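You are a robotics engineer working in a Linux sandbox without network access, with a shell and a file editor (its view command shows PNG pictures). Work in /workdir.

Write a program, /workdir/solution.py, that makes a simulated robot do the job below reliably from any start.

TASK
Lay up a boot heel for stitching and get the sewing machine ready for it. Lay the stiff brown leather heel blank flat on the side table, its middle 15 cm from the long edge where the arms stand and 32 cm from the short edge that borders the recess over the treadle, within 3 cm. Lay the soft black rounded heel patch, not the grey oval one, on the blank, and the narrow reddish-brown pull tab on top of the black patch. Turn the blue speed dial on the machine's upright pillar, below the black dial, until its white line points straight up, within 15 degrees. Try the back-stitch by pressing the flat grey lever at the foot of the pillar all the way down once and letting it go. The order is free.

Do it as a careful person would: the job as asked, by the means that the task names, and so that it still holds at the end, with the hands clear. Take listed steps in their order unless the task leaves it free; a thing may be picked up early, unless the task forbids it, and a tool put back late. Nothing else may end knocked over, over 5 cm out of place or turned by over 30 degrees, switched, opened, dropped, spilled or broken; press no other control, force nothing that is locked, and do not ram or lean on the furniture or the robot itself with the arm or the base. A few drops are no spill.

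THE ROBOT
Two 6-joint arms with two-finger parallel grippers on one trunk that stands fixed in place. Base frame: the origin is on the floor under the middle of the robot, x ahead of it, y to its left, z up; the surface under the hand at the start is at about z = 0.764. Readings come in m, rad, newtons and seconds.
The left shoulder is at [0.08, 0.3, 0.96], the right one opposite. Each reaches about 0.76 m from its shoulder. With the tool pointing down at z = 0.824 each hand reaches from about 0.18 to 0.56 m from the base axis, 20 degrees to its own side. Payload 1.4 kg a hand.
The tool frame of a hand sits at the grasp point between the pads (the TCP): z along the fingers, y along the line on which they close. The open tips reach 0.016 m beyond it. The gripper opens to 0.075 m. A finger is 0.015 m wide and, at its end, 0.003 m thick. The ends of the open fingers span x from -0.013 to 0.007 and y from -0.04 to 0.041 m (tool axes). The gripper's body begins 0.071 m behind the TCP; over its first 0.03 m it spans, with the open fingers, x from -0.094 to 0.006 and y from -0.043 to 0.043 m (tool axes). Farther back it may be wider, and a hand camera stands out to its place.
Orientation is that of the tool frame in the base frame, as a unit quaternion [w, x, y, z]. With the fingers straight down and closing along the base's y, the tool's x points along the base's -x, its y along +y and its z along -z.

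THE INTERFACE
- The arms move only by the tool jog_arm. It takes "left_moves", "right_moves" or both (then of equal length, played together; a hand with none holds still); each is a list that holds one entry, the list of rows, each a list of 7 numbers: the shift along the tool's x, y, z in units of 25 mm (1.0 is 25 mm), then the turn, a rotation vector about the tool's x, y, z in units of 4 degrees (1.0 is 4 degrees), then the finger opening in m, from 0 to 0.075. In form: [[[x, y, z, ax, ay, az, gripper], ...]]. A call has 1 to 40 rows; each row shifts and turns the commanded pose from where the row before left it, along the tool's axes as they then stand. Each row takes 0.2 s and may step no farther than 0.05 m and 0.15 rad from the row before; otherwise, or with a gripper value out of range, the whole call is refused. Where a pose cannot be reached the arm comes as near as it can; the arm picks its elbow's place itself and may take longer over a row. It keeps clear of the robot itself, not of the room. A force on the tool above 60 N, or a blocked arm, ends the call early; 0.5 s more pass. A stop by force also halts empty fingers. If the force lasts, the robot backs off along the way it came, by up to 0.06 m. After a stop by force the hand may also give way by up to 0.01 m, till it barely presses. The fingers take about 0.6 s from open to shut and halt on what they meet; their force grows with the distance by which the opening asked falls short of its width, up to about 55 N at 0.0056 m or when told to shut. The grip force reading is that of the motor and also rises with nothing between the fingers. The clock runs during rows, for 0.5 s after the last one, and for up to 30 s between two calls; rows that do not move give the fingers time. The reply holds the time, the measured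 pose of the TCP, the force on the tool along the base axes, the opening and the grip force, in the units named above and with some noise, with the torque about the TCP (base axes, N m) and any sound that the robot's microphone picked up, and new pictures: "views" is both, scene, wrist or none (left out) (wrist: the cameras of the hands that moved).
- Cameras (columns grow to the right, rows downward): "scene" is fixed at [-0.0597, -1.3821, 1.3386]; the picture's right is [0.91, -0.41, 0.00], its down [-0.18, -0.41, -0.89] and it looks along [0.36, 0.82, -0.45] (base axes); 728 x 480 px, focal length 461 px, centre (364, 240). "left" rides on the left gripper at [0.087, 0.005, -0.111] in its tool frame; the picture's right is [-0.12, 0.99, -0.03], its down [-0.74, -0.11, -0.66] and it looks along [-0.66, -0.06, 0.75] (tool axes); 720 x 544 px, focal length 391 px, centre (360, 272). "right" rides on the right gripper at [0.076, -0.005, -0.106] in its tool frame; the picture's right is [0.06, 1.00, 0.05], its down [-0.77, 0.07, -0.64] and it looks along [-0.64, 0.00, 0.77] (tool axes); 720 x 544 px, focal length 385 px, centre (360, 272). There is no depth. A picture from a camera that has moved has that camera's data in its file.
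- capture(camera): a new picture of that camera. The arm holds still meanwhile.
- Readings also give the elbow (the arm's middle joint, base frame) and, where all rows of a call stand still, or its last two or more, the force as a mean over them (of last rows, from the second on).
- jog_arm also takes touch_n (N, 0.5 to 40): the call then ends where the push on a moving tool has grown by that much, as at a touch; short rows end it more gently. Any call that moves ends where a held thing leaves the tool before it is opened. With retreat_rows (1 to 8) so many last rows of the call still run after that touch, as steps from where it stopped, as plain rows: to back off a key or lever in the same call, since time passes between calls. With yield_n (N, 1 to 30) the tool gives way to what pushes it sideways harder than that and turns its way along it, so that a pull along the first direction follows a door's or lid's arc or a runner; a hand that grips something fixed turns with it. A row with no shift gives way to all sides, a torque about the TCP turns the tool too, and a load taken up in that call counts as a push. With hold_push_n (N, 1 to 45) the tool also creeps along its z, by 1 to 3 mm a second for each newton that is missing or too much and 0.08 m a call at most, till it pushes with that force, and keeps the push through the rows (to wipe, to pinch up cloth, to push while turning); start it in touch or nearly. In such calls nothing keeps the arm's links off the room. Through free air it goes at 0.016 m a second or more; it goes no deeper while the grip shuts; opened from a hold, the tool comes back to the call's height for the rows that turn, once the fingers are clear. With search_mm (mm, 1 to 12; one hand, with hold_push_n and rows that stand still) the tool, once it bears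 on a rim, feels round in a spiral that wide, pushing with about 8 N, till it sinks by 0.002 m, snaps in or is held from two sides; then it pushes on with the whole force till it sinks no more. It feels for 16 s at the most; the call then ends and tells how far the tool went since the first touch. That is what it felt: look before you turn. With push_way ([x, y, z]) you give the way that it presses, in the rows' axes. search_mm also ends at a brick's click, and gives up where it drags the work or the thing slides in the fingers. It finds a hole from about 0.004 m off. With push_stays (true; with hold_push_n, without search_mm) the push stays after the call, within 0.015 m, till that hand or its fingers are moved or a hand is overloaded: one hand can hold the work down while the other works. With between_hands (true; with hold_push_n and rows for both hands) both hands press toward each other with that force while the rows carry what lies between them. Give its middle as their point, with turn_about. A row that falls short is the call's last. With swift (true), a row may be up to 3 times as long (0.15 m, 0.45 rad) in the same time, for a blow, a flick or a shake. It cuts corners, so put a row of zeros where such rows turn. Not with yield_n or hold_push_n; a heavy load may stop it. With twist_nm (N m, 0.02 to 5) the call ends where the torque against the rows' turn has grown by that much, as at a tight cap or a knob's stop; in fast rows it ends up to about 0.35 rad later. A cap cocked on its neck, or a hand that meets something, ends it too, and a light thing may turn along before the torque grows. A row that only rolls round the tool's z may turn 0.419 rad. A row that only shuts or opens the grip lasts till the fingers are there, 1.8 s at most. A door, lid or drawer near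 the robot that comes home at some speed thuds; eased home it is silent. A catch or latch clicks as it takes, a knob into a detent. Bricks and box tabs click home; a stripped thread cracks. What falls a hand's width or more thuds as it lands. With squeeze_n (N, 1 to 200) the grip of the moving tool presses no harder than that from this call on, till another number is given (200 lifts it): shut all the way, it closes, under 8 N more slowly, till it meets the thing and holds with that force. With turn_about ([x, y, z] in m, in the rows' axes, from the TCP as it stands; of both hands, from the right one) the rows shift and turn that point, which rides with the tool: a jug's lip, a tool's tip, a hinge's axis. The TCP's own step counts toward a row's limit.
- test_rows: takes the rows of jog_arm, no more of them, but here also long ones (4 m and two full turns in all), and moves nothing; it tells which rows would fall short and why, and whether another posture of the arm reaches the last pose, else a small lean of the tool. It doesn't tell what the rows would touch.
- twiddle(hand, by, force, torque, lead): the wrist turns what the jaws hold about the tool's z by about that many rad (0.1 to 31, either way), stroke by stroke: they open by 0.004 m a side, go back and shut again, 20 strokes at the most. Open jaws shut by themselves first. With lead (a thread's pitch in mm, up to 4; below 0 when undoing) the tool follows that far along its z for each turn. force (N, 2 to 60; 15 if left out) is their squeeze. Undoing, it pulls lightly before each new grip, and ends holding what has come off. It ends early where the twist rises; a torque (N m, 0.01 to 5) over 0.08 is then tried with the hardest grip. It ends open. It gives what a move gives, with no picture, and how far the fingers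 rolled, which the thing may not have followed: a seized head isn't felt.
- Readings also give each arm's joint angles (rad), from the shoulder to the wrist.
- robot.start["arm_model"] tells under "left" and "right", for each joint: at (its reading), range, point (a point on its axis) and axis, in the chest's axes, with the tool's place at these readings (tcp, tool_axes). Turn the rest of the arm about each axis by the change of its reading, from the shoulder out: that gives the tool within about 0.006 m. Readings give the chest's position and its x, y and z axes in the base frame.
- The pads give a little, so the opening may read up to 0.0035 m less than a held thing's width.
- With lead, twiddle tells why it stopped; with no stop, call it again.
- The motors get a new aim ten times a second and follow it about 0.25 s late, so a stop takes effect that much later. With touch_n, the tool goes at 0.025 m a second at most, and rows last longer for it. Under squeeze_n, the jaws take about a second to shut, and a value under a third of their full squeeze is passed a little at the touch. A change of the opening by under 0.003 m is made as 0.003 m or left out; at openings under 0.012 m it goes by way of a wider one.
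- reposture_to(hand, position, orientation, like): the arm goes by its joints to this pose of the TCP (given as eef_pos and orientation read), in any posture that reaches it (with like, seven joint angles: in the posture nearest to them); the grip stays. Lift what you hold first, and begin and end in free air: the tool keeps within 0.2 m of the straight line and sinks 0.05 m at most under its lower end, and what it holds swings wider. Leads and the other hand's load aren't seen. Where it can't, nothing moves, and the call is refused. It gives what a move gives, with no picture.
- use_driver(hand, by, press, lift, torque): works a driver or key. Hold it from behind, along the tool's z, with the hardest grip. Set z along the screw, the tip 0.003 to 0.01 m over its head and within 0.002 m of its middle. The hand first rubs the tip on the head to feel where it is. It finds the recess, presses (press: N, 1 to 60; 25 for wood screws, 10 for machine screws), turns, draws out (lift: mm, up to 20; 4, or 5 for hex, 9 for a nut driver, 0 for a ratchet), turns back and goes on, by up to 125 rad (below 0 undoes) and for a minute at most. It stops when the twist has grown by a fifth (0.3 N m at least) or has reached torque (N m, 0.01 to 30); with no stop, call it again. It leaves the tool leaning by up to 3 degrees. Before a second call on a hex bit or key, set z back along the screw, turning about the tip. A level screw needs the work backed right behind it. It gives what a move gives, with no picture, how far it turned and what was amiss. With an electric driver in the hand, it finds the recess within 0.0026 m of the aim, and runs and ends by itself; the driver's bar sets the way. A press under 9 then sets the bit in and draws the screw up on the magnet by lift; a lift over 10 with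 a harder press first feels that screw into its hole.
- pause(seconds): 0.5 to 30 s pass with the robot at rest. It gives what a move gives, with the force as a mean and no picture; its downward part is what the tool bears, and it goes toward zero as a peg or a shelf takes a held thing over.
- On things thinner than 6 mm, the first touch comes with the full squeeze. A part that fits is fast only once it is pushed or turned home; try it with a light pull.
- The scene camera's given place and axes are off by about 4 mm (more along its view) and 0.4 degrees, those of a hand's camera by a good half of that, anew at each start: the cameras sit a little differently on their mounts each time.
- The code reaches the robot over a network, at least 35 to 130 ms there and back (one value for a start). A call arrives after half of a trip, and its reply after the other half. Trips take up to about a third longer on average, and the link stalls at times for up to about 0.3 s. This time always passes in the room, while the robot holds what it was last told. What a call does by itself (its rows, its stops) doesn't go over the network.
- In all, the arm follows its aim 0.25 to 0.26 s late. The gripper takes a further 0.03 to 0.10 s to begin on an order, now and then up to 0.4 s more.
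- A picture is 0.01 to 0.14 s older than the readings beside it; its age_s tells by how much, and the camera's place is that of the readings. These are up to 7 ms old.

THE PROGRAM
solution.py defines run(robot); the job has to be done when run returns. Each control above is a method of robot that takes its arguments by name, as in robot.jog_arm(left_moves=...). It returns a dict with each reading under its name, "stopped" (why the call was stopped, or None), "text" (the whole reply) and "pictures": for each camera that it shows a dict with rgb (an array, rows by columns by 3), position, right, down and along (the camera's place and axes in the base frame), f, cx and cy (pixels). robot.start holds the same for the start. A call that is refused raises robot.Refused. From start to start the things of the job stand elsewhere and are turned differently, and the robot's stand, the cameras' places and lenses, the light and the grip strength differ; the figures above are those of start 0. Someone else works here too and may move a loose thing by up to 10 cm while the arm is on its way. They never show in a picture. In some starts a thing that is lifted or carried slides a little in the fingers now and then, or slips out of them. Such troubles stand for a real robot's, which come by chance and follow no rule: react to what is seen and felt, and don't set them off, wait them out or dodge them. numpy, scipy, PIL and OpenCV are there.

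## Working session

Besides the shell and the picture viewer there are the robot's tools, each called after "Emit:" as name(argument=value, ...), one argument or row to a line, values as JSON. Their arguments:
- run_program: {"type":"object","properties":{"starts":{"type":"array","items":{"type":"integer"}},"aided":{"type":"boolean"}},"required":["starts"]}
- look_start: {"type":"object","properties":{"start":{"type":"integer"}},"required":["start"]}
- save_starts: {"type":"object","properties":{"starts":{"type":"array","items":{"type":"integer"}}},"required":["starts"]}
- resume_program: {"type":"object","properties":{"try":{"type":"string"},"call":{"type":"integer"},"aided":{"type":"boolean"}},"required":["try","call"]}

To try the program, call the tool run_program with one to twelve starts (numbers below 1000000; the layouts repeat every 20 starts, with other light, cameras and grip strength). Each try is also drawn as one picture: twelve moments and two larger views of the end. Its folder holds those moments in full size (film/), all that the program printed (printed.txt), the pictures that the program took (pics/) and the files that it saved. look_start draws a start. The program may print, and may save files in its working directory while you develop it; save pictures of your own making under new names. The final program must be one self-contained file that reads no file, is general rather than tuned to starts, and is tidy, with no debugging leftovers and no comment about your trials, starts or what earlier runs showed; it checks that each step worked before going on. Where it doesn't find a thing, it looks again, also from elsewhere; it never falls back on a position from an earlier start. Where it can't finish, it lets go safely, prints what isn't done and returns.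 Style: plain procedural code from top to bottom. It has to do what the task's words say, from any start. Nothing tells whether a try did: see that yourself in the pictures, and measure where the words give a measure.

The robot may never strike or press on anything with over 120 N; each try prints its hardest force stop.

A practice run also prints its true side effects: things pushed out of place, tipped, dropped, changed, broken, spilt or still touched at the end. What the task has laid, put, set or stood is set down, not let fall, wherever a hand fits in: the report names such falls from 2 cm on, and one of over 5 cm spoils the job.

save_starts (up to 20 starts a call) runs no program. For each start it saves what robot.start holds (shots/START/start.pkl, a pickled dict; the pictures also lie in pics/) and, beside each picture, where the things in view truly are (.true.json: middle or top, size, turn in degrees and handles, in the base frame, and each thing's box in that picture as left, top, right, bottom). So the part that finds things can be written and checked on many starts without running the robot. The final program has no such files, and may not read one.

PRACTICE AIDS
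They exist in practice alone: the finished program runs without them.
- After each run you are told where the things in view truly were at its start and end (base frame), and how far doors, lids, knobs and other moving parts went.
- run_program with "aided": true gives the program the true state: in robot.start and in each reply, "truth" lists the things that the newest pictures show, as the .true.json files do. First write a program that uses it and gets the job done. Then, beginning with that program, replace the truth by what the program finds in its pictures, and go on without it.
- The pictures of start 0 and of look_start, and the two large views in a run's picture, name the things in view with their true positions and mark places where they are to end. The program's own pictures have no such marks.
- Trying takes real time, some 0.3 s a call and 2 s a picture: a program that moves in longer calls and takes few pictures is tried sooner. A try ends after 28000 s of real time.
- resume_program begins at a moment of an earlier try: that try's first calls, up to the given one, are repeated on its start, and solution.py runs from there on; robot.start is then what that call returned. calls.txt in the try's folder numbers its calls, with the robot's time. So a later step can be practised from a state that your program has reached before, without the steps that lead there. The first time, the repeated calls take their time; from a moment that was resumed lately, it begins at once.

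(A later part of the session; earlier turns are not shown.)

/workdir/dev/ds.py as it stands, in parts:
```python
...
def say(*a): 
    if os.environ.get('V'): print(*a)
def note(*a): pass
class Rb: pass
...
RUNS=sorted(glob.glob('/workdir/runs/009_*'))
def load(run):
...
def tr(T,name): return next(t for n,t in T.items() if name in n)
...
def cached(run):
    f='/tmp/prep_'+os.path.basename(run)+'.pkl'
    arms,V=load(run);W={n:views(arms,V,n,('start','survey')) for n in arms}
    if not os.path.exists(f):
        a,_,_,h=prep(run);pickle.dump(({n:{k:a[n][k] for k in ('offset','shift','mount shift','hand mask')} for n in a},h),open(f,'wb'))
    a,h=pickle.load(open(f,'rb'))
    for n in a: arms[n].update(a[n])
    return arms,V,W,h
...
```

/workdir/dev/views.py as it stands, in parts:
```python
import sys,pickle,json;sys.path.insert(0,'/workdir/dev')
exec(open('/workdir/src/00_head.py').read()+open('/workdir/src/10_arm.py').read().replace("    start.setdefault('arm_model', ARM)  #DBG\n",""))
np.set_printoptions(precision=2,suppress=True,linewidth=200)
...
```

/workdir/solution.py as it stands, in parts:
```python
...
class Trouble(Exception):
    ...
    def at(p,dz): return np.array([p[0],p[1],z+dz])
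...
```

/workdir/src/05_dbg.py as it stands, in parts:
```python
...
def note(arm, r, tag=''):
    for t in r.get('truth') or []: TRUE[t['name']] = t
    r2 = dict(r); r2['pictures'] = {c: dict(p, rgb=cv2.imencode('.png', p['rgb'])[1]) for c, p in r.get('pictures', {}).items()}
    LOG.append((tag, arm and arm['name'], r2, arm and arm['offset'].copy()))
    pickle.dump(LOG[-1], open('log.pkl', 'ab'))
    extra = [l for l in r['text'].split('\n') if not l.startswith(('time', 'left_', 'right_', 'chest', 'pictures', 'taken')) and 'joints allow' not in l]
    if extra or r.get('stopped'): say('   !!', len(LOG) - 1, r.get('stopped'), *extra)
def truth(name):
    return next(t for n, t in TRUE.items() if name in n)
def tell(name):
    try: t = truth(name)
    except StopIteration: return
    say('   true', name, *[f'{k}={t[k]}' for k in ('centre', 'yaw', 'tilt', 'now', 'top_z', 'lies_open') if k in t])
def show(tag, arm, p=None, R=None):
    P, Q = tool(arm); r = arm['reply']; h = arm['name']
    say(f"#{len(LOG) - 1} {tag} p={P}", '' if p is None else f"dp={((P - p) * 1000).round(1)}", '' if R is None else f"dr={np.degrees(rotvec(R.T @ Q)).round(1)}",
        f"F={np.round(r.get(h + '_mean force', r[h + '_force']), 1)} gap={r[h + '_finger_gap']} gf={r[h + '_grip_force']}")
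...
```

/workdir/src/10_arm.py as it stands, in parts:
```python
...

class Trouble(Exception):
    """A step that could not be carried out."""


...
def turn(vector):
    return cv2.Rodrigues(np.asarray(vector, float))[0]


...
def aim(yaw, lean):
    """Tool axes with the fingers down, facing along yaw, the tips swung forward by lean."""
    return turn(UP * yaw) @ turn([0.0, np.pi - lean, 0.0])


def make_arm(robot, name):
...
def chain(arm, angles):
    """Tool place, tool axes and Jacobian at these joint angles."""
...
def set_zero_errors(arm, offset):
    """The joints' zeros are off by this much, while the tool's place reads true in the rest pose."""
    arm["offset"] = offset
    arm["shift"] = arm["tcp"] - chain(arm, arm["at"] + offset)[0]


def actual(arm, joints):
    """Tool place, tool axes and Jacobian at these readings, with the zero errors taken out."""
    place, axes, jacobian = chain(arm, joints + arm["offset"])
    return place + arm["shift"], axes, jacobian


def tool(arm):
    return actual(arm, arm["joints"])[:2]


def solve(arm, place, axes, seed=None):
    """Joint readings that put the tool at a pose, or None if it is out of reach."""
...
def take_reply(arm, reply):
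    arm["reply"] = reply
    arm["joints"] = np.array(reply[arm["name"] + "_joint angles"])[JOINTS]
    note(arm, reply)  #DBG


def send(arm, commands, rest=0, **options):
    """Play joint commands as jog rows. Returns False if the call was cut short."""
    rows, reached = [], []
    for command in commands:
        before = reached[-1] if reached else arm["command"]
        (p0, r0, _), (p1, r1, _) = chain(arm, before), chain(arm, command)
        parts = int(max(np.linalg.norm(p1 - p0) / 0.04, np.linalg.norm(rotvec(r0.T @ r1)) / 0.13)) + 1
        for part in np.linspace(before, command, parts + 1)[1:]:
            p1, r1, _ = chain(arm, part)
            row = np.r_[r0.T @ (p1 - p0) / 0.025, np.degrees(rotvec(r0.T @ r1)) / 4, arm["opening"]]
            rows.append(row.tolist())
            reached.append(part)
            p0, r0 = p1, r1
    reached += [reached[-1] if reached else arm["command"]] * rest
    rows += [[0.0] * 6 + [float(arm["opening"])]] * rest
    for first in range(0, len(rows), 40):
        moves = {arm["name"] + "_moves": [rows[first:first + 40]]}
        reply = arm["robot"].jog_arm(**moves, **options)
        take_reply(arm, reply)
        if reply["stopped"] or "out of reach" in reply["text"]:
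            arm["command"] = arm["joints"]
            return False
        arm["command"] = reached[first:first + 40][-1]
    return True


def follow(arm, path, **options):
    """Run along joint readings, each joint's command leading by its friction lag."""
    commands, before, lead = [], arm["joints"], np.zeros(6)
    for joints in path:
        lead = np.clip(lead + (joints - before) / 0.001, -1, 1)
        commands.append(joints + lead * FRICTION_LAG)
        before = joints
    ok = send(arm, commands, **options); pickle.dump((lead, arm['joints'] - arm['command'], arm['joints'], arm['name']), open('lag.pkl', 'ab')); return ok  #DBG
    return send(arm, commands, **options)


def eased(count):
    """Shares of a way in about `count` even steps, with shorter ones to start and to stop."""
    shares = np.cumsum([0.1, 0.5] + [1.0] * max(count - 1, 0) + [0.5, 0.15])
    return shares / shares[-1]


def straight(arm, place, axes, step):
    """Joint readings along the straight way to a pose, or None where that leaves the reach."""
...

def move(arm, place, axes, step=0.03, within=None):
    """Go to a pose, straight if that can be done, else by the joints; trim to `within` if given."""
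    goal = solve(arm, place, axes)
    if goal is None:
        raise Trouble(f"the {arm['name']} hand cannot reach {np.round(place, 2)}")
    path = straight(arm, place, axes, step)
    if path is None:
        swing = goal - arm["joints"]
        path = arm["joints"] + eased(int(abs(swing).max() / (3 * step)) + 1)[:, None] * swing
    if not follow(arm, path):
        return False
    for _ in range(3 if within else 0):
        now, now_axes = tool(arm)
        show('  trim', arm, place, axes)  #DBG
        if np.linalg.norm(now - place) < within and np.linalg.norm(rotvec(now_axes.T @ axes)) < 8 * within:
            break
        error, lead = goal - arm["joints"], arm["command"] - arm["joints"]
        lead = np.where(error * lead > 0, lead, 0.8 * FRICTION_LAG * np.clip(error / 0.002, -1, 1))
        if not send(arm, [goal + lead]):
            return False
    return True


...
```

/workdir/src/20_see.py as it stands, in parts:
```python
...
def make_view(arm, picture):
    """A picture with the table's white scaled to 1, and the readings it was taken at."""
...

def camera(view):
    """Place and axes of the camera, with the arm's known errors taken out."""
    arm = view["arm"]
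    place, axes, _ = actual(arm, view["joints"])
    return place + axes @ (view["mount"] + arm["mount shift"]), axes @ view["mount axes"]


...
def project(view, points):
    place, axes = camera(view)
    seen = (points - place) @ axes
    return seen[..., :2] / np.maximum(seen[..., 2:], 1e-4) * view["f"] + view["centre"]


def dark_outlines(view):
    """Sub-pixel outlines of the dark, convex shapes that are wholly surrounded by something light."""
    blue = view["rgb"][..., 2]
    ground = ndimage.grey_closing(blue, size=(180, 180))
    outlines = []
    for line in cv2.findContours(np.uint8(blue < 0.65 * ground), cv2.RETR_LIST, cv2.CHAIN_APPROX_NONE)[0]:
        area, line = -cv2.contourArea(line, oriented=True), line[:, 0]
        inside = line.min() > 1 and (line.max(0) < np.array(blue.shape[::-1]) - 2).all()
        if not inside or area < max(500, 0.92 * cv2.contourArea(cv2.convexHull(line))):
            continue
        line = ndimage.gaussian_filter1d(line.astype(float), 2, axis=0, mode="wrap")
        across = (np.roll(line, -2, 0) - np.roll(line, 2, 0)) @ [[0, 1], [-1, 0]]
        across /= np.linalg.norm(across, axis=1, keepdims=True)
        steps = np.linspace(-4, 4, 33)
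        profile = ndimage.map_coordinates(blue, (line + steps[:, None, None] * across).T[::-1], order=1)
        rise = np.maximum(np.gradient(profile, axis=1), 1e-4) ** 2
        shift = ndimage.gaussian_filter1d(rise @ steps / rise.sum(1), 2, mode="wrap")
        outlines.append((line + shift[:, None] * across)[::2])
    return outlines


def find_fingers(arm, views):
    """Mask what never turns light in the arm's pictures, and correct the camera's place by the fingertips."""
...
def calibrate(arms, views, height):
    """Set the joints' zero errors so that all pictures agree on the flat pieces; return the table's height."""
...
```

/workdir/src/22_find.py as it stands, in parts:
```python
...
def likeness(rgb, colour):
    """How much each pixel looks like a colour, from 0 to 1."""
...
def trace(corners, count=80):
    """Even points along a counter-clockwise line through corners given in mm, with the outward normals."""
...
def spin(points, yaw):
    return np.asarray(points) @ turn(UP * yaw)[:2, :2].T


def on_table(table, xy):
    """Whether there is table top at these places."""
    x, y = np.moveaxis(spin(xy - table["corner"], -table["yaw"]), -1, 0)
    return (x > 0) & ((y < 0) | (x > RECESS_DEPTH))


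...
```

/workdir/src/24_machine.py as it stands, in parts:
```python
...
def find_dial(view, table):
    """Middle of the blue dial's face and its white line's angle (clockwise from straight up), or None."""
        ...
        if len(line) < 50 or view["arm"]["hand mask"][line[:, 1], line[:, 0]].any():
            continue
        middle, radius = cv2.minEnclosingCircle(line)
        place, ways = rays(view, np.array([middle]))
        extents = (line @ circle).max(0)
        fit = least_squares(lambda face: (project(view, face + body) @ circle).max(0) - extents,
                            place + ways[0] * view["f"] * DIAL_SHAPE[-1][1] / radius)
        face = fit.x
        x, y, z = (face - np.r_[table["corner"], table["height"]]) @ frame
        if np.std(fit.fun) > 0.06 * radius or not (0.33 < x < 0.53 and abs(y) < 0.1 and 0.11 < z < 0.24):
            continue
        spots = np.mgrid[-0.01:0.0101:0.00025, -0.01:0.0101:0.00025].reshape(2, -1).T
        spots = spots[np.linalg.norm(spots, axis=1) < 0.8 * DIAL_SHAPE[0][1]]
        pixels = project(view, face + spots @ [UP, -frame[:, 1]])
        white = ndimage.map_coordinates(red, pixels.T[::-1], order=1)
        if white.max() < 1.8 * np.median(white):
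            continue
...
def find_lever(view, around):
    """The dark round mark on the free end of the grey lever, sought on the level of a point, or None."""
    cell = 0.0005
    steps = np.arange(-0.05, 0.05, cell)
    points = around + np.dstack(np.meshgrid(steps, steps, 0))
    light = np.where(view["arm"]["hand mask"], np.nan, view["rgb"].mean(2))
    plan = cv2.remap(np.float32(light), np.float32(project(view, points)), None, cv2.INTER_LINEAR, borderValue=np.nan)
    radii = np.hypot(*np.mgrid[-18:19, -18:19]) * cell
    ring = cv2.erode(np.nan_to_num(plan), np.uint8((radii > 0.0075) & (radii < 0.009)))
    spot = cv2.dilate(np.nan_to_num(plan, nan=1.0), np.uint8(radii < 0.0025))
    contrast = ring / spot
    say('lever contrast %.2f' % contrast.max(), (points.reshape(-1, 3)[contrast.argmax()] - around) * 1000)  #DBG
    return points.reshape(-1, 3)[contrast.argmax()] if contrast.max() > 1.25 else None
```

```bash
cd /workdir && cat > src/02_const.py <<'E'
# The robot.
JOINTS = [0, 1, 3, 4, 5, 6]                                   # the third of the seven readings is a dummy
STIFFNESS = np.array([80.0, 80.0, 80.0, 10.0, 10.0, 10.0])    # N m / rad
FRICTION_LAG = np.radians([0.2, 0.62, 0.37, 0.32, 0.32, 0.3])  # how far a joint stops short of its command
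ZERO_SPREAD = np.radians([0.3, 0.3, 0.3, 2.2, 2.0, 2.2])      # how far a joint's zero may be off
WIDE = 0.075                                                  # full finger opening
FINGERTIP = np.array([0.0037, 0.0397, 0.016])                 # an open finger's end, in the tool frame
CAMERA = np.array([0.085, 0.0, -0.108])                       # about where a hand's camera is, in the tool frame
TIP_DROP = 0.0175                                             # the TCP's height over what the tips stand on
MOUNT_FRONT, MOUNT_UNDERSIDE, MOUNT_TOP = 0.165, 0.79, 0.856  # the plate that carries the arms
UP = np.array([0.0, 0.0, 1.0])

# The pieces, from the bottom of the stack up. Outlines are in mm about the middle, with the long axis along x.
BLANK, PATCH, TAB = "heel blank", "black patch", "pull tab"
PIECES = {
    BLANK: {"colour": "brown", "least fit": 0.5, "opening": WIDE, "held": (0.058, 0.069), "lift": 0.014, "lay": 0.001,
            "outline": [(-48, -32.5), (48, -32.5), (55, -29), (57.5, -22), (48, 18), (39, 28), (28, 32.5),
                        (-28, 32.5), (-39, 28), (-48, 18), (-57.5, -22), (-55, -29), (-48, -32.5)]},
    PATCH: {"colour": "black", "least fit": 0.5, "opening": WIDE, "held": (0.002, 0.03), "lift": 0.016, "lay": 0.009,
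            "outline": [(-50, 0), (-48, -16), (-43.5, -29.5), (-20, -31), (12, -28), (43, -21.5), (49, -9), (49, 9),
                        (43, 21.5), (12, 28), (-20, 31), (-43.5, 29.5), (-48, 16), (-50, 0)]},
    TAB: {"colour": "brown", "least fit": 0.58, "opening": 0.045, "held": (0.002, 0.03), "lift": 0.026, "lay": 0.011,
          "outline": [(-65, 0), (-63, -14), (63, -14), (65, 0), (63, 14), (-63, 14), (-65, 0)]},
}

# The work place. The table frame has its origin at the side table's corner by the recess, x away from the arms.
GOAL = (0.15, -0.32)
RECESS_DEPTH = 0.27
TABLE_EDGES = [(270, 120), (270, 0), (0, 0), (0, -300)]       # back of the recess, short edge, long edge, in mm
DIAL_SHAPE = [(0.0, 0.012), (0.012, 0.0125)]                  # depth behind the dial's face, and radius there
LEVER_FROM_DIAL = np.array([-0.045, 0.128, -0.091])           # where on the machine to look for the lever's free end
LEVER_TRAVEL = 0.034

# Tool poses to look from: x, y, z, then yaw, lean and roll in degrees.
TABLE_VIEWS = [(0.37, -0.23, 0.90, -25, 25, -20), (0.38, -0.06, 0.92, -20, 30, 10), (0.41, -0.16, 1.01, 0, 10, -5),
               (0.28, -0.09, 0.99, 0, 0, 0), (0.33, -0.12, 0.97, 90, 0, 0), (0.38, -0.19, 0.89, 95, 30, -25),
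               (0.40, -0.21, 1.00, 95, -10, 10), (0.44, -0.36, 0.96, 75, 25, 0),
               (0.43, -0.38, 0.91, 95, 10, 30)]                                            # right hand, base frame
PIECE_VIEWS = [(0.12, 0.04, 0.25, -5, 30, 15), (0.11, -0.19, 0.23, -30, 20, 10), (0.11, -0.18, 0.14, 0, 35, 0),
               (0.22, -0.12, 0.12, -40, 35, 25)]                                           # left hand, table frame
PILLAR_VIEWS = [(0.31, 0.0, 0.175, 0, 70, 0), (0.30, 0.04, 0.19, 0, 70, 0),
                (0.30, -0.04, 0.19, 0, 70, 0), (0.24, 0.0, 0.19, 0, 45, 0)]                # left hand, table frame
E
python3 - <<'E'
s=open('/workdir/src/10_arm.py').read()
s='\n\n'+s[s.index('class Trouble'):]
a=s.index('def follow');b=s.index('def eased')
s=s[:a]+'''def follow(arm, path, push=0.0):
    """Run along joint readings. The commands lead by the friction lag and by the give for a downward push (N)."""
    commands, before, lead = [], arm["joints"], np.zeros(6)
    for joints in path:
        lead = np.clip(lead + (joints - before) / 0.001, -1, 1)
        commands.append(joints + lead * FRICTION_LAG - push * actual(arm, joints)[2][2] / STIFFNESS)
        before = joints
    return send(arm, commands)


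'''+s[b:]
s=s[:s.index('def move')]+'''def move(arm, place, axes, step=0.03):
    """Go to a pose, straight if that can be done, else by the joints."""
    path = straight(arm, place, axes, step)
    if path is None:
        goal = solve(arm, place, axes)
        if goal is None:
            raise Trouble(f"the {arm['name']} hand cannot reach {np.round(place, 2)}")
        swing = goal - arm["joints"]
        path = arm["joints"] + eased(int(abs(swing).max() / (3 * step)) + 1)[:, None] * swing
        say('   by joints')  #DBG
    follow(arm, path)
    if step < 0.02: show('move', arm, place, axes)  #DBG


def sink(arm, xy, axes, pushes, floor):
    """Lower the tool over a spot in small steps, with each of these pushes (N) until it sinks no farther."""
    for push in pushes:
        level = np.inf
        while level - tool(arm)[0][2] > 0.001:
            level = tool(arm)[0][2]
            joints = solve(arm, np.r_[xy, level - 0.004], axes, arm["joints"])
            if level < floor or joints is None:
                raise Trouble("the fingertips met nothing on the way down")
            follow(arm, [joints], push)
            show(f'sink {push}', arm, np.r_[xy, level], axes)  #DBG


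def fingers(arm, opening):
    """Set the finger opening, with a moderate squeeze, and return the gap that results."""
    arm["opening"] = opening
    send(arm, [], rest=3, squeeze_n=20)
    return gap(arm)


def gap(arm):
    return arm["reply"][arm["name"] + "_finger_gap"]


def fits(arm, place, axes):
    """Whether a pose is well within reach and keeps the camera off the mounting plate."""
    lens = place + axes @ CAMERA
    if np.hypot(max(lens[0] - MOUNT_FRONT, 0), max(lens[2] - MOUNT_TOP, 0)) < 0.04:
        return False
    outward = place - arm["point"][1]
    return solve(arm, place + 0.006 * outward / np.linalg.norm(outward), axes) is not None


def back_off(arm):
    """Let go, draw back into free air, and tie the commanded pose to the real one again."""
    fingers(arm, WIDE)
    place, axes = tool(arm)
    for away in (-0.06 * axes[:, 2], 0.06 * UP, 0.03 * UP):
        if fits(arm, place + away, axes):
            move(arm, place + away, axes, 0.01)
            break
    joints = arm["joints"]
    place, axes, _ = chain(arm, joints)
    take_reply(arm, arm["robot"].reposture_to(
        hand=arm["name"], position=place.tolist(), like=np.insert(joints, 2, 0).tolist(),
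        orientation=np.roll(Rotation.from_matrix(axes).as_quat(), 1).tolist()))
    arm["command"] = joints
    show('resync', arm, *actual(arm, joints)[:2])  #DBG


def park(arm):
    place = np.array([0.33, 0.42 if arm["name"] == "left" else -0.42, 0.95])
    if np.linalg.norm(tool(arm)[0] - place) > 0.02:
        move(arm, place, aim(0, 0))
'''
s=s.replace('"""Play joint commands as jog rows. Returns False if the call was cut short."""','"""Play joint commands as jog rows, then `rest` rows that stand still."""')
s=s.replace('''            return False
        arm["command"] = reached[first:first + 40][-1]
    return True
''','''            raise Trouble(f"the {arm['name']} arm stopped: {reply['stopped'] or 'out of reach'}")
        arm["command"] = reached[first:first + 40][-1]
''')
open('/workdir/src/10_arm.py','w').write(s)

s=open('/workdir/src/20_see.py').read()
s=s.replace('''def camera(view):''','''def look(arm):
    reply = arm["robot"].capture(camera=arm["name"])
    note(arm, dict(arm['reply'], pictures=reply['pictures'], truth=reply.get('truth'), text=''), 'look')  #DBG
    return make_view(arm, reply["pictures"][arm["name"]])


def survey(arm, poses, origin, yaw=0.0):
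    """Yield a picture from each pose that is in reach; the poses are given in a frame with this origin and yaw."""
    for pose in poses:
        swing, lean, roll = np.radians(pose[3:])
        place, axes = origin + turn(UP * yaw) @ pose[:3], aim(yaw + swing, lean) @ turn([roll, 0, 0])
        if solve(arm, place, axes) is not None:
            move(arm, place, axes)
            yield look(arm)
        else: say('   view out of reach', pose)  #DBG


def camera(view):''')
s=s.replace('''def dark_outlines(view):''','''def sample(view, image, points):
    """An image's values at a grid of points in the room; NaN outside the picture and behind the open hand."""
    image = np.float32(np.where(view["arm"]["hand mask"], np.nan, image))
    return cv2.remap(image, np.float32(project(view, points)), None, cv2.INTER_LINEAR, borderValue=np.nan)


# ---------------------------------------------------------------- calibrating the arms

def dark_outlines(view):''')
open('/workdir/src/20_see.py','w').write(s)

s=open('/workdir/src/24_machine.py').read()
a=s.index('    light = np.where(view');b=s.index('    radii =')
s=s[:a]+'    plan = sample(view, view["rgb"].mean(2), points)\n'+s[b:]
s=s.replace('np.r_[table["corner"], table["height"]]','table["corner"]')
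open('/workdir/src/24_machine.py','w').write(s)

s=open('/workdir/src/22_find.py').read()
s=s[:s.index('def on_table')]+'''def at_height(xy, height):
    return np.insert(xy, 2, height, axis=-1)


def on_table(table, xy):
    """Whether there is table top at these places."""
    x, y = np.moveaxis(spin(xy - table["corner"][:2], -table["yaw"]), -1, 0)
    return (x > 0) & ((y < 0) | (x > RECESS_DEPTH))


def plan_view(views, table, colour, grid):
    """A colour's likeness on a grid of places on the table, averaged over pictures; NaN where none shows it."""
    points = at_height(grid, table["height"] + 0.003)
    total = weights = 0
    for view in views:
        place = camera(view)[0]
        values = sample(view, likeness(view["rgb"], colour), points)
        share = (MOUNT_UNDERSIDE - table["height"]) / (place[2] - table["height"])
        known = np.isfinite(values) & (grid[..., 0] + share * (place[0] - grid[..., 0]) > MOUNT_FRONT)
        weight = known / np.sum((points - place) ** 2, -1) ** 2
        total, weights = total + weight * np.nan_to_num(values), weights + weight
    if "corner" in table:
        weights = weights * on_table(table, grid)
    return total / np.where(weights > 0, weights, np.nan)


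def search(views, table, colour, corners, degrees, middle, reach):
    """Where, within reach of middle, an outline best fits a colour's edges: the share that fits, xy and yaw."""
    cell = 0.002
    line, normals = trace(corners)
    half = int(np.linalg.norm(line, axis=1).max() / cell) + 1
    counts = np.int32(np.broadcast_to(reach, 2) / cell) + half
    grid = middle + cell * np.dstack(np.meshgrid(*[np.arange(-count, count + 1) for count in counts]))
    plan = cv2.GaussianBlur(plan_view(views, table, colour, grid), (5, 5), 1.5)
    edges = [np.float32(np.nan_to_num(slope)) * -3.8 for slope in np.gradient(plan)[::-1]]  # a sharp edge gives 1
    best = (0.0, np.array(middle), 0.0)
    for yaw in np.radians(degrees):
        cells = tuple(np.int32(np.round(spin(line, yaw) / cell) + half).T[::-1])
        fit = 0
        for edge, part in zip(edges, spin(normals, yaw).T):
            kernel = np.zeros((2 * half + 1, 2 * half + 1), np.float32)
            np.add.at(kernel, cells, part / len(line))
            fit = fit + cv2.filter2D(edge, -1, kernel)[half:-half, half:-half]
        if fit.max() > best[0]:
            best = (fit.max(), grid[half:-half, half:-half].reshape(-1, 2)[fit.argmax()], yaw)
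    return best


def refine(view, piece, xy, yaw, level):
    """Fit a piece's outline closely to one picture. Its apparent size tells the level of its top."""
    line, normals = trace(piece["outline"])
    steps = np.linspace(-0.006, 0.006, 49)
    points = at_height(xy + spin(line[:, None] + steps[:, None] * normals[:, None], yaw), level)
    drops = np.maximum(-np.gradient(sample(view, likeness(view["rgb"], piece["colour"]), points), axis=1), 0)
    clear = drops.sum(1) > 0.7
    line, normals, drops = line[clear], normals[clear], drops[clear] ** 2
    offsets = drops @ steps / drops.sum(1)
    effects = np.c_[normals, np.sum(spin(line, np.pi / 2) * normals, 1), np.sum(line * normals, 1)]
    spread = np.array([0.003, 0.003, 0.05, 0.02])  # shift along and across, turn, growth
    change = spread * least_squares(lambda x: np.r_[(effects @ (x * spread) - offsets) / 0.0007, x],
                                    np.zeros(4), loss="soft_l1").x
    place = camera(view)[0]
    middle = place + (np.r_[xy + spin(change[:2], yaw), level] - place) / (1 + change[3])
    return {"xy": middle[:2], "yaw": yaw + change[2], "level": middle[2]}


def locate(views, table, name, middle=(0.42, -0.13), reach=(0.25, 0.37), least=None):
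    """A piece's xy, yaw and level, or None if these pictures don't show it."""
    piece, level = PIECES[name], table["height"] + 0.003
    fit, xy, yaw = search(views, table, piece["colour"], piece["outline"], range(-180, 180, 4), middle, reach)
    if fit < (least or piece["least fit"]):
        say('   not found', name, 'fit %.2f' % fit, xy, '%.0f' % np.degrees(yaw))  #DBG
        return None
    spot = refine(views[0], piece, xy, yaw, level) if len(views) == 1 else {"xy": xy, "yaw": yaw, "level": level}
    say('   found', name, 'fit %.2f' % fit, spot['xy'], '%.1f' % np.degrees(spot['yaw']), 'level %.1f' % (1000 * (spot['level'] - table['height'])), against(name, spot))  #DBG
    return dict(spot, yaw=half_turn(spot["yaw"]))


def half_turn(yaw):
    """The same line's direction, between -90 and 90 degrees."""
    return (yaw + np.pi / 2) % np.pi - np.pi / 2
'''
open('/workdir/src/22_find.py','w').write(s)
s=open('/workdir/src/05_dbg.py').read()
s=s.replace("def show(",'''def against(name, spot):
    try: t = truth({'heel blank': 'blank', 'black patch': 'black heel'}.get(name, name))
    except StopIteration: return ''
    return f"err {((spot['xy'] - t['centre'][:2]) * 1000).round(1)} {t.get('yaw', '')}"
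def show(''')
s=s.replace("arm and arm['offset'].copy()","arm and np.r_[arm['offset'], arm['mount shift']]")
open('/workdir/src/05_dbg.py','w').write(s)
E
cat > src/30_job.py <<'E'


# ---------------------------------------------------------------- getting one's bearings

def get_bearings(right, left):
    """Calibrate both arms; return the table's frame and where the pieces lie."""
    park(left)
    views = []
    for shift in ([0.0, 0.0, 0.0], [-0.01, 0.05, 0.01], [-0.01, -0.05, 0.01]):
        views += survey(right, TABLE_VIEWS, np.array(shift))
        find_fingers(right, views)
        table = {"height": calibrate([right], views, 0.76)}
        if table["height"] is not None:
            fit, corner, yaw = search(views, table, "white", TABLE_EDGES, range(-15, 16), (0.19, 0.14), (0.14, 0.2))
            say('corner %.2f' % fit, corner, np.degrees(yaw), 'goal', corner + spin(GOAL, yaw))  #DBG
            if fit > 0.4:
                break
    else:
        raise Trouble("the side table's edges were not found")
    table.update(corner=np.r_[corner, table["height"]], yaw=yaw)
    spots = {name: locate(views, table, name) or hunt(right, table, name) for name in PIECES}
    park(right)
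    left_views = list(survey(left, PIECE_VIEWS + PILLAR_VIEWS[-1:], table["corner"], yaw))
    find_fingers(left, left_views)
    say('mount', right['mount shift'] * 1000, left['mount shift'] * 1000)  #DBG
    if calibrate([left], views + left_views, table["height"]) is None:
        set_zero_errors(left, np.zeros(6))
    return table, spots


def hunt(arm, table, name):
    """Look for a piece all over the side table."""
    for shift in ([0.0, 0.03, 0.0], [-0.02, -0.04, 0.01]):
        spot = locate(list(survey(arm, TABLE_VIEWS, np.array(shift))), table, name)
        if spot:
            return spot
    raise Trouble(f"the {name} is nowhere to be seen")


# ---------------------------------------------------------------- the machine

def sight_dial(arm, table):
    for view in survey(arm, PILLAR_VIEWS, table["corner"], table["yaw"]):
        seen = find_dial(view, table)
        if seen:
            return seen
    raise Trouble("the speed dial was not found")


def set_dial(arm, table):
    """Turn the speed dial stroke by stroke until a picture shows its line pointing up."""
    inward, level_hand = turn(UP * table["yaw"])[:, 0], aim(table["yaw"], 1.45)
    face, angle = sight_dial(arm, table)
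    for attempt in range(6):
        roll = np.clip(angle / 2, -0.55, 0.55) if attempt == 0 else 0.0
        axes = turn(inward * roll) @ level_hand
        move(arm, face - 0.05 * inward, axes, 0.015)
        seen = find_dial(look(arm), table)
        face, angle = seen or sight_dial(arm, table)
        tell('speed')  #DBG
        if abs(angle) < np.radians(5 + attempt):
            table["dial"] = face
            return
        if not seen:
            continue
        hold = face + 0.009 * inward
        arm["opening"] = 0.05
        move(arm, hold - axes[:, 2] * FINGERTIP[2], axes, 0.006)
        if 0.018 < fingers(arm, 0.0) < 0.034:
            show('grip', arm)  #DBG
            axes = turn(inward * np.clip(roll - 1.1 * angle, -0.6, 0.6)) @ level_hand
            move(arm, hold - axes[:, 2] * FINGERTIP[2], axes, 0.007)
        fingers(arm, 0.05)
        move(arm, face - 0.04 * inward, axes, 0.01)
        fingers(arm, WIDE)
    raise Trouble("the speed dial's line does not come to point up")


def try_lever(arm, table):
    """Press the back-stitch lever's free end down to its stop with shut fingers, and let it come up again."""
    frame, axes = turn(UP * table["yaw"]), aim(table["yaw"], 0.65)
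    face = table["dial"] if "dial" in table else sight_dial(arm, table)[0]
    around = face + frame @ LEVER_FROM_DIAL
    for shift in ([-0.02, 0.0, 0.06], [-0.05, -0.03, 0.07], [-0.05, 0.02, 0.07]):
        move(arm, around + frame @ shift, axes)
        mark = find_lever(look(arm), around)
        if mark is not None:
            break
    else:
        raise Trouble("the back-stitch lever was not found")
    touch = np.r_[(mark - axes[:, 2] * FINGERTIP[2])[:2], mark[2] + TIP_DROP]
    fingers(arm, 0.0)
    move(arm, touch + 0.012 * UP, axes, 0.01)
    move(arm, touch - 0.02 * UP, axes, 0.005)
    for pushes in ((0, 4, 8, 12), (18, 24, 30, 36, 42)):
        sink(arm, touch[:2], axes, pushes, touch[2] - LEVER_TRAVEL - 0.02)
        travel = touch[2] - tool(arm)[0][2]
        say('lever travel %.1f' % (travel * 1000)); look(arm); tell('reverse')  #DBG
        if travel > 0.8 * LEVER_TRAVEL:
            break
    else:
        raise Trouble("the back-stitch lever does not go all the way down")
    move(arm, touch + 0.04 * UP, axes, 0.008)
    fingers(arm, WIDE)
    move(arm, touch + frame @ [-0.12, -0.05, 0.08], axes)


# ---------------------------------------------------------------- laying up the heel

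def leans(xy):
    """Leans of the tool, the best for this spot first: tips in near the arms, tips out far from them."""
    best = np.clip(3 * (xy[0] - 0.36), -0.45, 0.4)
    return sorted(np.radians(range(-27, 37, 3)), key=lambda lean: abs(lean - best))


def look_down(arm, table, xy, distance):
    """A picture of a spot on the table from this far along the tool's axis; an empty list if out of reach."""
    for yaw in table["yaw"] + np.radians([0, 30, -30, 60]):
        for lean in leans(xy):
            axes = aim(yaw, lean)
            place = np.r_[xy, table["height"]] - distance * axes[:, 2]
            if fits(arm, place, axes):
                move(arm, place, axes)
                return [look(arm)]
    return []


def update_spots(arm, table, spots, xy):
    """Look at a spot and find anew each piece that was last known to be near it."""
    missing = [name for name in PIECES if np.linalg.norm(spots[name]["xy"] - xy) < 0.07]
    for shift, distance in (([0, 0], 0.09), ([-0.03, 0.04], 0.16), ([0.04, -0.04], 0.16)):
        views = look_down(arm, table, xy + shift, distance) if missing else []
        for name in list(missing) if views else []:
            spot = locate(views, table, name, xy, 0.14)
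            if spot:
                spots[name] = spot
                missing.remove(name)
    for name in missing:
        spots[name] = hunt(arm, table, name)


def lies_on(spot, base, slack):
    """Whether a piece lies squarely on the middle of another."""
    along, across = abs(spin(spot["xy"] - base["xy"], -base["yaw"]))
    return along < 0.016 * slack and across < 0.011 * slack and abs(half_turn(spot["yaw"] - base["yaw"])) < 0.4 * slack


def crowds(name, spot, other, other_spot):
    """Whether two pieces at these spots overlap or leave no room for a finger between them."""
    boxes = [((1000 * place["xy"]).tolist(), (np.ptp(PIECES[piece]["outline"], axis=0) + 10.0).tolist(),
              float(np.degrees(place["yaw"]))) for piece, place in ((name, spot), (other, other_spot))]
    return cv2.rotatedRectangleIntersection(*boxes)[0] != cv2.INTERSECT_NONE


def free_spots(table, spots, name):
    """Spots on the clear middle of the side table where a piece can be put down, the nearest first."""
    places = [{"xy": table["corner"][:2] + spin((x, y), table["yaw"]), "yaw": table["yaw"]}
              for x in (0.16, 0.22, 0.28) for y in (-0.1, -0.16, -0.22, -0.32, -0.42)]
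    places = [place for place in places if np.linalg.norm(place["xy"] - spots[name]["xy"]) > 0.05
              and not any(crowds(name, place, other, spots[other]) for other in PIECES if other != name)]
    return sorted(places, key=lambda place: np.linalg.norm(place["xy"] - spots[name]["xy"]))


def choose_hand(arms, table, source, target):
    """An arm and a lean with which a piece can be both taken and laid, or None."""
    for arm in arms:
        for lean in leans(source["xy"]):
            if all(fits(arm, np.r_[spot["xy"], table["height"] + height], aim(spot["yaw"], lean))
                   for height in (0.02, 0.045) for spot in (source, target)):
                return arm, lean
    return None


def next_move(table, spots, slack):
    """The piece to move next, where to, and the piece that it is to lie on there; None once the stack is right."""
    blank, patch, tab = (spots[name] for name in PIECES)
    goal = {"xy": table["corner"][:2] + spin(GOAL, table["yaw"]), "yaw": table["yaw"]}
    patch_done = lies_on(patch, blank, slack)
    tab_done = patch_done and lies_on(tab, patch, slack)
    loose = [name for name, done in ((PATCH, patch_done), (TAB, tab_done)) if not done]
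    in_the_way = any(crowds(name, spots[name], BLANK, spot) for name in loose for spot in (goal, blank))
    if np.linalg.norm(blank["xy"] - goal["xy"]) > 0.012 * slack and not in_the_way:
        return BLANK, goal, None
    if not patch_done and (crowds(TAB, tab, PATCH, patch) or crowds(TAB, tab, BLANK, blank)):
        return TAB, free_spots(table, spots, TAB)[0], None
    if not patch_done:
        return PATCH, blank, BLANK
    if not tab_done:
        return TAB, patch, PATCH
    return None


def take(arm, table, spots, name, lean):
    """Grip a piece by its long edges. Returns the TCP's level there, or None if the piece is not where it was."""
    piece, before = PIECES[name], spots[name]
    move(arm, np.r_[before["xy"], table["height"] + 0.043], aim(before["yaw"], lean), 0.02)
    spot = locate([look(arm)], table, name, before["xy"], 0.02, 0.45)
    if spot is None or not lies_on(spot, before, 1):
        return None
    spots[name], axes = spot, aim(spot["yaw"], lean)
    touch = spot["level"] - 0.002 + TIP_DROP
    arm["opening"] = piece["opening"]
    move(arm, np.r_[spot["xy"], touch + 0.009], axes, 0.005)
    sink(arm, spot["xy"], axes, (0, 5), touch - 0.015)
    level = tool(arm)[0][2]
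    say('touch %.1f vs seen, %.1f vs table' % (1000 * (level - touch), 1000 * (level - table['height'] - TIP_DROP)))  #DBG
    fingers(arm, 0.0)
    show('grip', arm, np.r_[spot["xy"], level], axes)  #DBG
    check_hold(arm, name)
    return level


def check_hold(arm, name):
    least, most = PIECES[name]["held"]
    if not least < gap(arm) < most:
        raise Trouble(f"the {name} is not in the fingers")


def lay(arm, table, name, target, base, lean, level):
    """Carry the held piece low over the table and set it down, on the base piece if there is one."""
    piece = PIECES[name]
    place, axes = tool(arm)
    move(arm, np.r_[place[:2], level + piece["lift"]], axes, 0.005)
    check_hold(arm, name)
    move(arm, np.r_[target["xy"], level + piece["lift"]], aim(target["yaw"], lean), 0.014)
    check_hold(arm, name)
    seen = locate([look(arm)], table, base, target["xy"], 0.014, 0.3) if base else target
    if seen and base:
        seen = dict(target, xy=(seen["xy"] + target["xy"]) / 2)
    if seen:
        place, axes = np.r_[seen["xy"], level + piece["lay"]], aim(seen["yaw"], lean)
    else:
        print(f"The {base} is no longer there; putting the {name} back.")
        move(arm, np.r_[place[:2], level + piece["lift"]], axes, 0.014)
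        place[2] = level + 0.004
    move(arm, place, axes, 0.004)
    for opening in np.arange(gap(arm) + 0.014, piece["opening"] - 0.006, 0.014):
        fingers(arm, opening)
    fingers(arm, piece["opening"])
    move(arm, np.r_[place[:2], level + 0.028], axes, 0.008)
    fingers(arm, WIDE)


def lay_up_heel(right, left, table, spots):
    """Move one piece at a time, looking at the outcome of each move, until the stack lies at the goal."""
    for count in range(20):
        job = next_move(table, spots, 1.0 if count < 3 else 1.25 if count < 8 else 1.6)
        if job is None:
            return
        name, target, base = job
        hand = choose_hand((right, left), table, spots[name], target)
        for stop in [] if hand else free_spots(table, spots, name):
            hand = choose_hand([right], table, stop, target) and choose_hand((right, left), table, spots[name], stop)
            if hand:
                target, base = stop, None
                break
        if not hand:
            raise Trouble(f"the {name} is out of reach")
        arm, lean = hand
        say('==', count, name, '->', target['xy'], base, arm['name'], 'lean %.0f' % np.degrees(lean))  #DBG
        if arm is left:
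            park(right)
        try:
            level = take(arm, table, spots, name, lean)
            if level is not None:
                lay(arm, table, name, target, base, lean, level)
        except Trouble as trouble:
            print(f"Trying again: {trouble}.")
            say('TROUBLE', trouble)  #DBG
            xy = tool(arm)[0][:2]
            back_off(arm)
        else:
            xy = tool(arm)[0][:2]
        park(left)
        riders = [other for other in PIECES if name == BLANK and lies_on(spots[other], spots[BLANK], 3)]
        for moved in {name, *riders}:
            spots[moved] = dict(spots[moved], xy=xy)
        update_spots(right, table, spots, xy)
        if base and np.linalg.norm(spots[base]["xy"] - xy) >= 0.07:
            update_spots(right, table, spots, spots[base]["xy"])
    raise Trouble("the pieces do not stay where they are laid")


# ---------------------------------------------------------------- the job

def attempt(step, arms, tries, *arguments):
    """Carry out a step; after trouble, let go, back off and try again. Returns success and the step's result."""
    troubles = (Trouble, arms[0]["robot"].Refused)
    for _ in range(tries):
        try:
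            return True, step(*arms, *arguments)
        except troubles as trouble:
            print(f"Trouble: {trouble}.")
            say('TROUBLE', trouble)  #DBG
        for arm in arms:
            try:
                back_off(arm)
            except troubles as trouble:
                print(f"Trouble in backing off: {trouble}.")
    return False, None


def run(robot):
    note(None, robot.start, 'start')  #DBG
    right, left = make_arm(robot, "right"), make_arm(robot, "left")
    done = dict.fromkeys(["setting the speed dial", "trying the back-stitch", "laying up the heel"], False)
    found, bearings = attempt(get_bearings, [right, left], 2)
    if found:
        table, spots = bearings
        done["setting the speed dial"] = attempt(set_dial, [left], 2, table)[0]
        done["trying the back-stitch"] = attempt(try_lever, [left], 2, table)[0]
        attempt(park, [left], 2)
        done["laying up the heel"] = attempt(lay_up_heel, [right, left], 2, table, spots)[0]
    for arm in (left, right):
        attempt(park, [arm], 2)
    undone = [step for step in done if not done[step]]
    print("Not done: " + ", ".join(undone) + "." if undone else "All done.")
E
cat > dev/build.py <<'E'
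import sys,re
final=len(sys.argv)>1 and sys.argv[1]=='final'
parts=['00_head','02_const']+([] if final else ['05_dbg'])+['10_arm','20_see','22_find','24_machine','30_job']
s=''.join(open(f'/workdir/src/{p}.py').read() for p in parts)
if final: s=''.join(l for l in s.splitlines(True) if not l.rstrip().endswith('#DBG'))
else: s+=''.join(open(f).read() for f in sys.argv[1:])
compile(s,'solution.py','exec');open('/workdir/solution.py','w').write(s);print(len(s.splitlines()),'lines')
E
sed -i 's/^def note(\*a): pass/def note(*a): pass\ndef against(*a): return ""/' dev/ds.py
python3 dev/build.py
cat > /tmp/a.py <<'E'
exec(open('/workdir/dev/ds.py').read());exec(open('/workdir/src/30_job.py').read())
import time
NM={'heel blank':'blank','black patch':'black heel','pull tab':'pull tab'}
for k,run in enumerate(RUNS):
    arms,V,W,h=cached(run);o,y,R=frame(V);table={'height':h};A=W['right'][1:];t=time.time()
    s,c,yaw=search(A,table,'white',TABLE_EDGES,range(-15,16),(0.19, 0.14), (0.14, 0.2));table.update(corner=np.r_[c,h],yaw=yaw)
    out=[]
    for n,P in PIECES.items():
        w=views(arms,V,'right',('hover '+NM[n],))[1];c0=tr(w['T'],NM[n])['centre'][:2];sp=locate([w],table,n,c0,0.02,0.45)
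        out.append('-' if sp is None else '%s %.1f z%.1f'%(((sp['xy']-c0)*1000).round(),np.degrees(sp['yaw']-y),1000*(sp['level']-o[2])))
    print(run[-3:],'corner %.2f'%s,((c+spin([.15,-.32],yaw)-(o+R@[-.275,-.305,0])[:2])*1000).round(),'%.0f'%np.degrees(yaw-y),*out,sep=' | ')
arms=load(RUNS[0])[0]
for s,y,z,o,b in pickle.load(open('dev/lay.pkl','rb')):
    T=turn(UP*y);table=dict(height=z,yaw=y,corner=np.r_[(o+T@[-.425,.015,0])[:2],z]);S=lambda p:dict(xy=np.array(p[:2]),yaw=y)
    g=S(o+T@[-.275,-.305,0]);t=time.time()
    print(s,[(h and (h[0]['name'][0],round(np.degrees(h[1])))) for h in [choose_hand((arms['right'],arms['left']),table,S(p),g) for p in (b,o+T@[-.091,-.165,0],o+T@[-.082,-.375,0])]],'%.1fs'%(time.time()-t),
      [int(solve(arms['left'],table['corner']+T@p[:3],aim(y+np.radians(p[3]),np.radians(p[4]))@turn([np.radians(p[5]),0,0])) is not None) for p in PIECE_VIEWS+PILLAR_VIEWS],
      [int(solve(arms['left'],o+T@p,turn(T[:,0]*r)@aim(y,l)) is not None) for p,l,r in (([-.047,.01,.175],1.45,.55),([-.04,.01,.175],1.45,-.6),([-.062,.138,.142],.65,0),([-.052,.138,.05],.65,0),([-.052,.138,.14],.65,0),([-.172,.088,.18],.65,0))])
E
python3 /tmp/a.py
```

```text
931 lines
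101 | corner 0.64 | [-1. -3.] | 0 | [-4.  1.] 0.5 z3.1 | [-8. -0.] -0.0 z7.2 | [ 1. -1.] -0.0 z0.9
103 | corner 0.72 | [ 3. -2.] | 1 | [-5. -1.] 0.7 z6.3 | [-3.  1.] 1.1 z5.2 | [0. 0.] 1.0 z1.2
104 | corner 0.73 | [5. 1.] | 1 | [-2.  3.] 1.0 z5.2 | [-1.  1.] 0.7 z2.8 | [ 3. -0.] 0.7 z-4.3
108 | corner 0.83 | [1. 0.] | 0 | [-0.  1.] -0.3 z3.9 | [-1.  1.] 0.2 z1.1 | [ 2. -2.] -0.2 z-3.2
112 | corner 0.76 | [ 4. -1.] | 0 | [ 1. -0.] -0.5 z0.5 | [-0.  1.] -0.2 z1.1 | [ 2. -0.] -0.4 z-1.9
113 | corner 0.68 | [ 8. -3.] | 1 | - | [-1.  1.] 0.5 z2.2 | [1. 1.] 0.3 z-0.9
115 | corner 0.57 | [10.  1.] | 1 | [-4.  1.] 0.1 z5.8 | [-2.  3.] 0.4 z3.5 | [ 0. -1.] -0.1 z-0.9
116 | corner 0.70 | [ 5. -1.] | 0 | [-4. -1.] -0.5 z5.0 | [-2.  2.] -0.1 z4.5 | [ 6. -0.] -0.4 z-3.4
117 | corner 0.80 | [ 5. -2.] | 0 | [-1.  2.] -0.5 z5.4 | [-0.  0.] -0.6 z3.7 | [-0. -2.] -0.8 z2.6
119 | corner 0.85 | [3. 1.] | 1 | [-3. -1.] 0.2 z4.2 | [0. 2.] 0.4 z4.5 | [7. 1.] 0.4 z-2.8
0 [('r', -12), ('r', 12), ('r', 12)] 0.0s [1, 1, 1, 1, 1, 1, 1, 1] [1, 1, 1, 1, 1, 1]
1 [('r', 9), ('r', 27), ('r', 24)] 0.0s [1, 1, 1, 1, 1, 1, 1, 1] [1, 1, 1, 1, 1, 1]
2 [('r', 0), ('r', 30), ('r', 24)] 0.0s [1, 1, 1, 1, 1, 1, 1, 1] [1, 1, 1, 1, 1, 1]
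3 [('r', -18), ('r', 24), ('r', 24)] 0.0s [1, 1, 1, 1, 1, 1, 1, 1] [1, 1, 1, 1, 1, 1]
4 [('l', 6), None, ('r', 6)] 0.2s [1, 1, 1, 1, 1, 1, 1, 1] [1, 1, 1, 1, 1, 1]
5 [('r', 9), ('r', 30), ('r', 24)] 0.0s [1, 1, 1, 1, 1, 1, 1, 1] [1, 1, 1, 1, 1, 1]
6 [('r', -18), None, ('r', 6)] 0.1s [1, 1, 1, 1, 1, 1, 1, 1] [1, 1, 1, 1, 1, 1]
7 [('r', -15), ('r', 24), ('r', 24)] 0.0s [1, 1, 1, 1, 1, 1, 1, 1] [1, 1, 1, 1, 1, 1]
8 [('r', -9), ('r', 15), ('r', 15)] 0.0s [1, 1, 1, 1, 1, 1, 1, 1] [1, 1, 1, 1, 1, 1]
9 [('r', -18), ('r', 24), ('r', 24)] 0.0s [1, 1, 1, 1, 1, 1, 1, 1] [1, 1, 1, 1, 1, 1]
10 [('r', 3), ('r', 24), ('r', 24)] 0.0s [1, 1, 1, 1, 1, 1, 1, 1] [1, 1, 1, 1, 1, 1]
11 [('r', 3), ('r', 24), ('r', 24)] 0.0s [1, 1, 1, 1, 1, 1, 1, 1] [1, 1, 1, 1, 1, 1]
12 [('r', -6), ('r', 21), ('r', 21)] 0.0s [1, 1, 1, 1, 1, 1, 1, 1] [1, 1, 1, 1, 1, 1]
13 [('r', -24), ('r', 9), ('r', 9)] 0.0s [1, 1, 1, 1, 1, 1, 1, 1] [1, 1, 1, 1, 1, 1]
14 [('r', -15), ('r', 27), ('r', 24)] 0.0s [1, 1, 1, 1, 1, 1, 1, 1] [1, 1, 1, 1, 1, 1]
15 [('r', -18), None, ('r', 0)] 0.1s [1, 1, 1, 1, 1, 1, 1, 1] [1, 1, 1, 1, 1, 1]
16 [('r', -24), ('r', 12), ('r', 12)] 0.0s [1, 1, 1, 1, 1, 1, 1, 1] [1, 1, 1, 1, 1, 1]
17 [('l', 0), ('l', 9), ('r', 9)] 0.2s [1, 1, 1, 1, 1, 1, 1, 1] [1, 1, 1, 1, 1, 1]
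18 [('r', -18), ('r', 12), ('r', 12)] 0.0s [1, 1, 1, 1, 1, 1, 1, 1] [1, 1, 1, 1, 1, 1]
19 [('r', 0), ('r', 24), ('r', 24)] 0.0s [1, 1, 1, 1, 1, 1, 1, 1] [1, 1, 1, 1, 1, 1]
```

```bash
cd /workdir && sed -i 's/(-63, -14), (63, -14), (65, 0), (63, 14), (-63, 14)/(-62, -13.5), (62, -13.5), (65, 0), (62, 13.5), (-62, 13.5)/' src/02_const.py && sed -i 's/touch = spot\["level"\] - 0.002 + TIP_DROP/touch = max(spot["level"] - 0.003, table["height"]) + TIP_DROP/; s/touch + 0.009\]/touch + 0.007]/' src/30_job.py && python3 dev/build.py
```

```text
931 lines
```

Emit:
run_program(
  starts=[204],
  aided=true,
)

```text
start 204: the program ran to its end; ended at 335 s after 193 calls; force stops 0; side effects: reverse lever was not taken as far as it goes; picture: runs/010_start204/film.png
truly, at the start (base frame, m): speed dial middle [0.584, 0.178, 0.938], turned to 55.0 degrees (shut -60.0, open 60.0); reverse lever middle [0.549, 0.234, 0.84], turned to -0.0 degrees (shut 0.0, open 14.0); flat heel counter blank middle [0.441, 0.075, 0.765], turned 0.0 degrees; front of the side table top [0.281, -0.539, 0.763], turned -90.0 degrees; black heel patch middle [0.483, 0.002, 0.764], its own corners [[0.439, 0.031, 0.764], [0.44, -0.028, 0.764], [0.526, -0.02, 0.764], [0.526, 0.024, 0.764]], 100% lying open; brown pull tab middle [0.494, -0.208, 0.764], its own corners [[0.432, -0.195, 0.764], [0.432, -0.222, 0.764], [0.557, -0.221, 0.764], [0.557, -0.194, 0.764]], 100% lying open; grey toe patch middle [0.256, -0.42, 0.764], its own corners [[0.21, -0.391, 0.764], [0.216, -0.457, 0.764], [0.3, -0.438, 0.764], [0.296, -0.393, 0.764]], 100% lying open; stitch length dial middle [0.583, 0.208, 1.023], turned to 0.0 degrees (shut -60.0, open 60.0); boot buckle middle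 [0.634, -0.388, 0.825], turned -53.0 degrees; spare boot upper middle [0.698, -0.423, 0.791], its own corners [[0.443, -0.377, 0.768], [0.454, -0.625, 0.764], [0.952, -0.478, 0.764], [0.825, -0.276, 0.764]], 93% lying open; green winder key middle [0.621, -0.082, 0.822], slid to -0.0 (shut 0.0, open 0.002); boot buckle middle [0.714, -0.339, 0.829], turned -69.0 degrees; power switch middle [0.567, 0.164, 1.126], turned to 12.0 degrees (shut -12.0, open 12.0); black bobbin middle [0.587, 0.069, 0.772], turned -89.0 degrees; empty bobbin middle [0.629, 0.07, 0.772], turned -89.0 degrees; grey bobbin middle [0.588, 0.031, 0.772], turned -89.0 degrees
truly, at the end (base frame, m): speed dial middle [0.584, 0.178, 0.938], turned to -3.4 degrees (shut -60.0, open 60.0); reverse lever middle [0.549, 0.234, 0.84], turned to -0.0 degrees (shut 0.0, open 14.0); flat heel counter blank middle [0.376, -0.021, 0.765], turned 2.0 degrees; front of the side table top [0.281, -0.539, 0.763], turned -90.0 degrees; black heel patch middle [0.38, -0.019, 0.768], its own corners [[0.336, 0.01, 0.768], [0.337, -0.049, 0.768], [0.424, -0.039, 0.768], [0.423, 0.004, 0.768]], 100% lying open; brown pull tab middle [0.494, -0.208, 0.764], its own corners [[0.432, -0.195, 0.764], [0.432, -0.222, 0.764], [0.557, -0.221, 0.764], [0.557, -0.194, 0.764]], 100% lying open; grey toe patch middle [0.256, -0.42, 0.764], its own corners [[0.21, -0.391, 0.764], [0.216, -0.457, 0.764], [0.3, -0.438, 0.764], [0.296, -0.393, 0.764]], 100% lying open; boot buckle middle [0.634, -0.388, 0.825], turned -53.0 degrees; stitch length dial middle [0.583, 0.208, 1.023], turned to 0.0 degrees (shut -60.0, open 60.0); black buckle strap middle [0.527, -0.688, 0.764], its own corners [[0.447, -0.674, 0.764], [0.447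, -0.703, 0.764], [0.608, -0.7, 0.764], [0.608, -0.674, 0.764]], 100% lying open; spare boot upper middle [0.698, -0.423, 0.791], its own corners [[0.443, -0.377, 0.768], [0.454, -0.625, 0.764], [0.952, -0.478, 0.764], [0.825, -0.276, 0.764]], 93% lying open; boot upper at the machine middle [0.59, 0.674, 0.781], its own corners [[0.358, 0.726, 0.709], [0.356, 0.475, 0.722], [0.842, 0.614, 0.768], [0.717, 0.819, 0.764]], 93% lying open; power switch middle [0.567, 0.164, 1.126], turned to 12.0 degrees (shut -12.0, open 12.0); boot buckle middle [0.714, -0.339, 0.829], turned -69.0 degrees; winder spindle middle [0.634, -0.142, 0.824], turned to 0.0 degrees (shut 0.0, open 360.0); tan test scrap middle [0.498, -0.778, 0.764], its own corners [[0.456, -0.737, 0.764], [0.449, -0.81, 0.764], [0.541, -0.814, 0.764], [0.547, -0.751, 0.764]], 100% lying open
truly, parts that move: speed dial turns from -60 (shut) to 60 (open) degrees: 55 at the start, -3.4 to 55 on the way, -3.4 at the end; reverse lever turns from 0 (shut) to 14 (open) degrees: -0 at the start, -0 to 10.2 on the way, -0 at the end; stitch length dial turns from -60 (shut) to 60 (open) degrees: 0 at the start, 0 to 0 on the way, 0 at the end; green winder key slides from 0 (shut) to 2 (open) mm: -0 at the start, -0 to -0 on the way, -0 at the end; power switch turns from -12 (shut) to 12 (open) degrees: 12 at the start, 12 to 12 on the way, 12 at the end; winder spindle turns from 0 (shut) to 360 (open) degrees: 0 at the start, 0 to 0 on the way, 0 at the end; handwheel turns from 0 (shut) to 360 (open) degrees: 0 at the start, 0 to 0 on the way, 0 at the end; hook cover turns from 0 (shut) to 120 (open) degrees: -0 at the start, -0 to -0 on the way, -0 at the end
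Trying again: the left arm stopped: stopped in row 13 (left hand): the held thing left the tool; the commanded pose is now the measured one.
Trouble: the heel blank is nowhere to be seen.
Trouble: the heel blank is nowhere to be seen.
Not done: laying up the heel.
```

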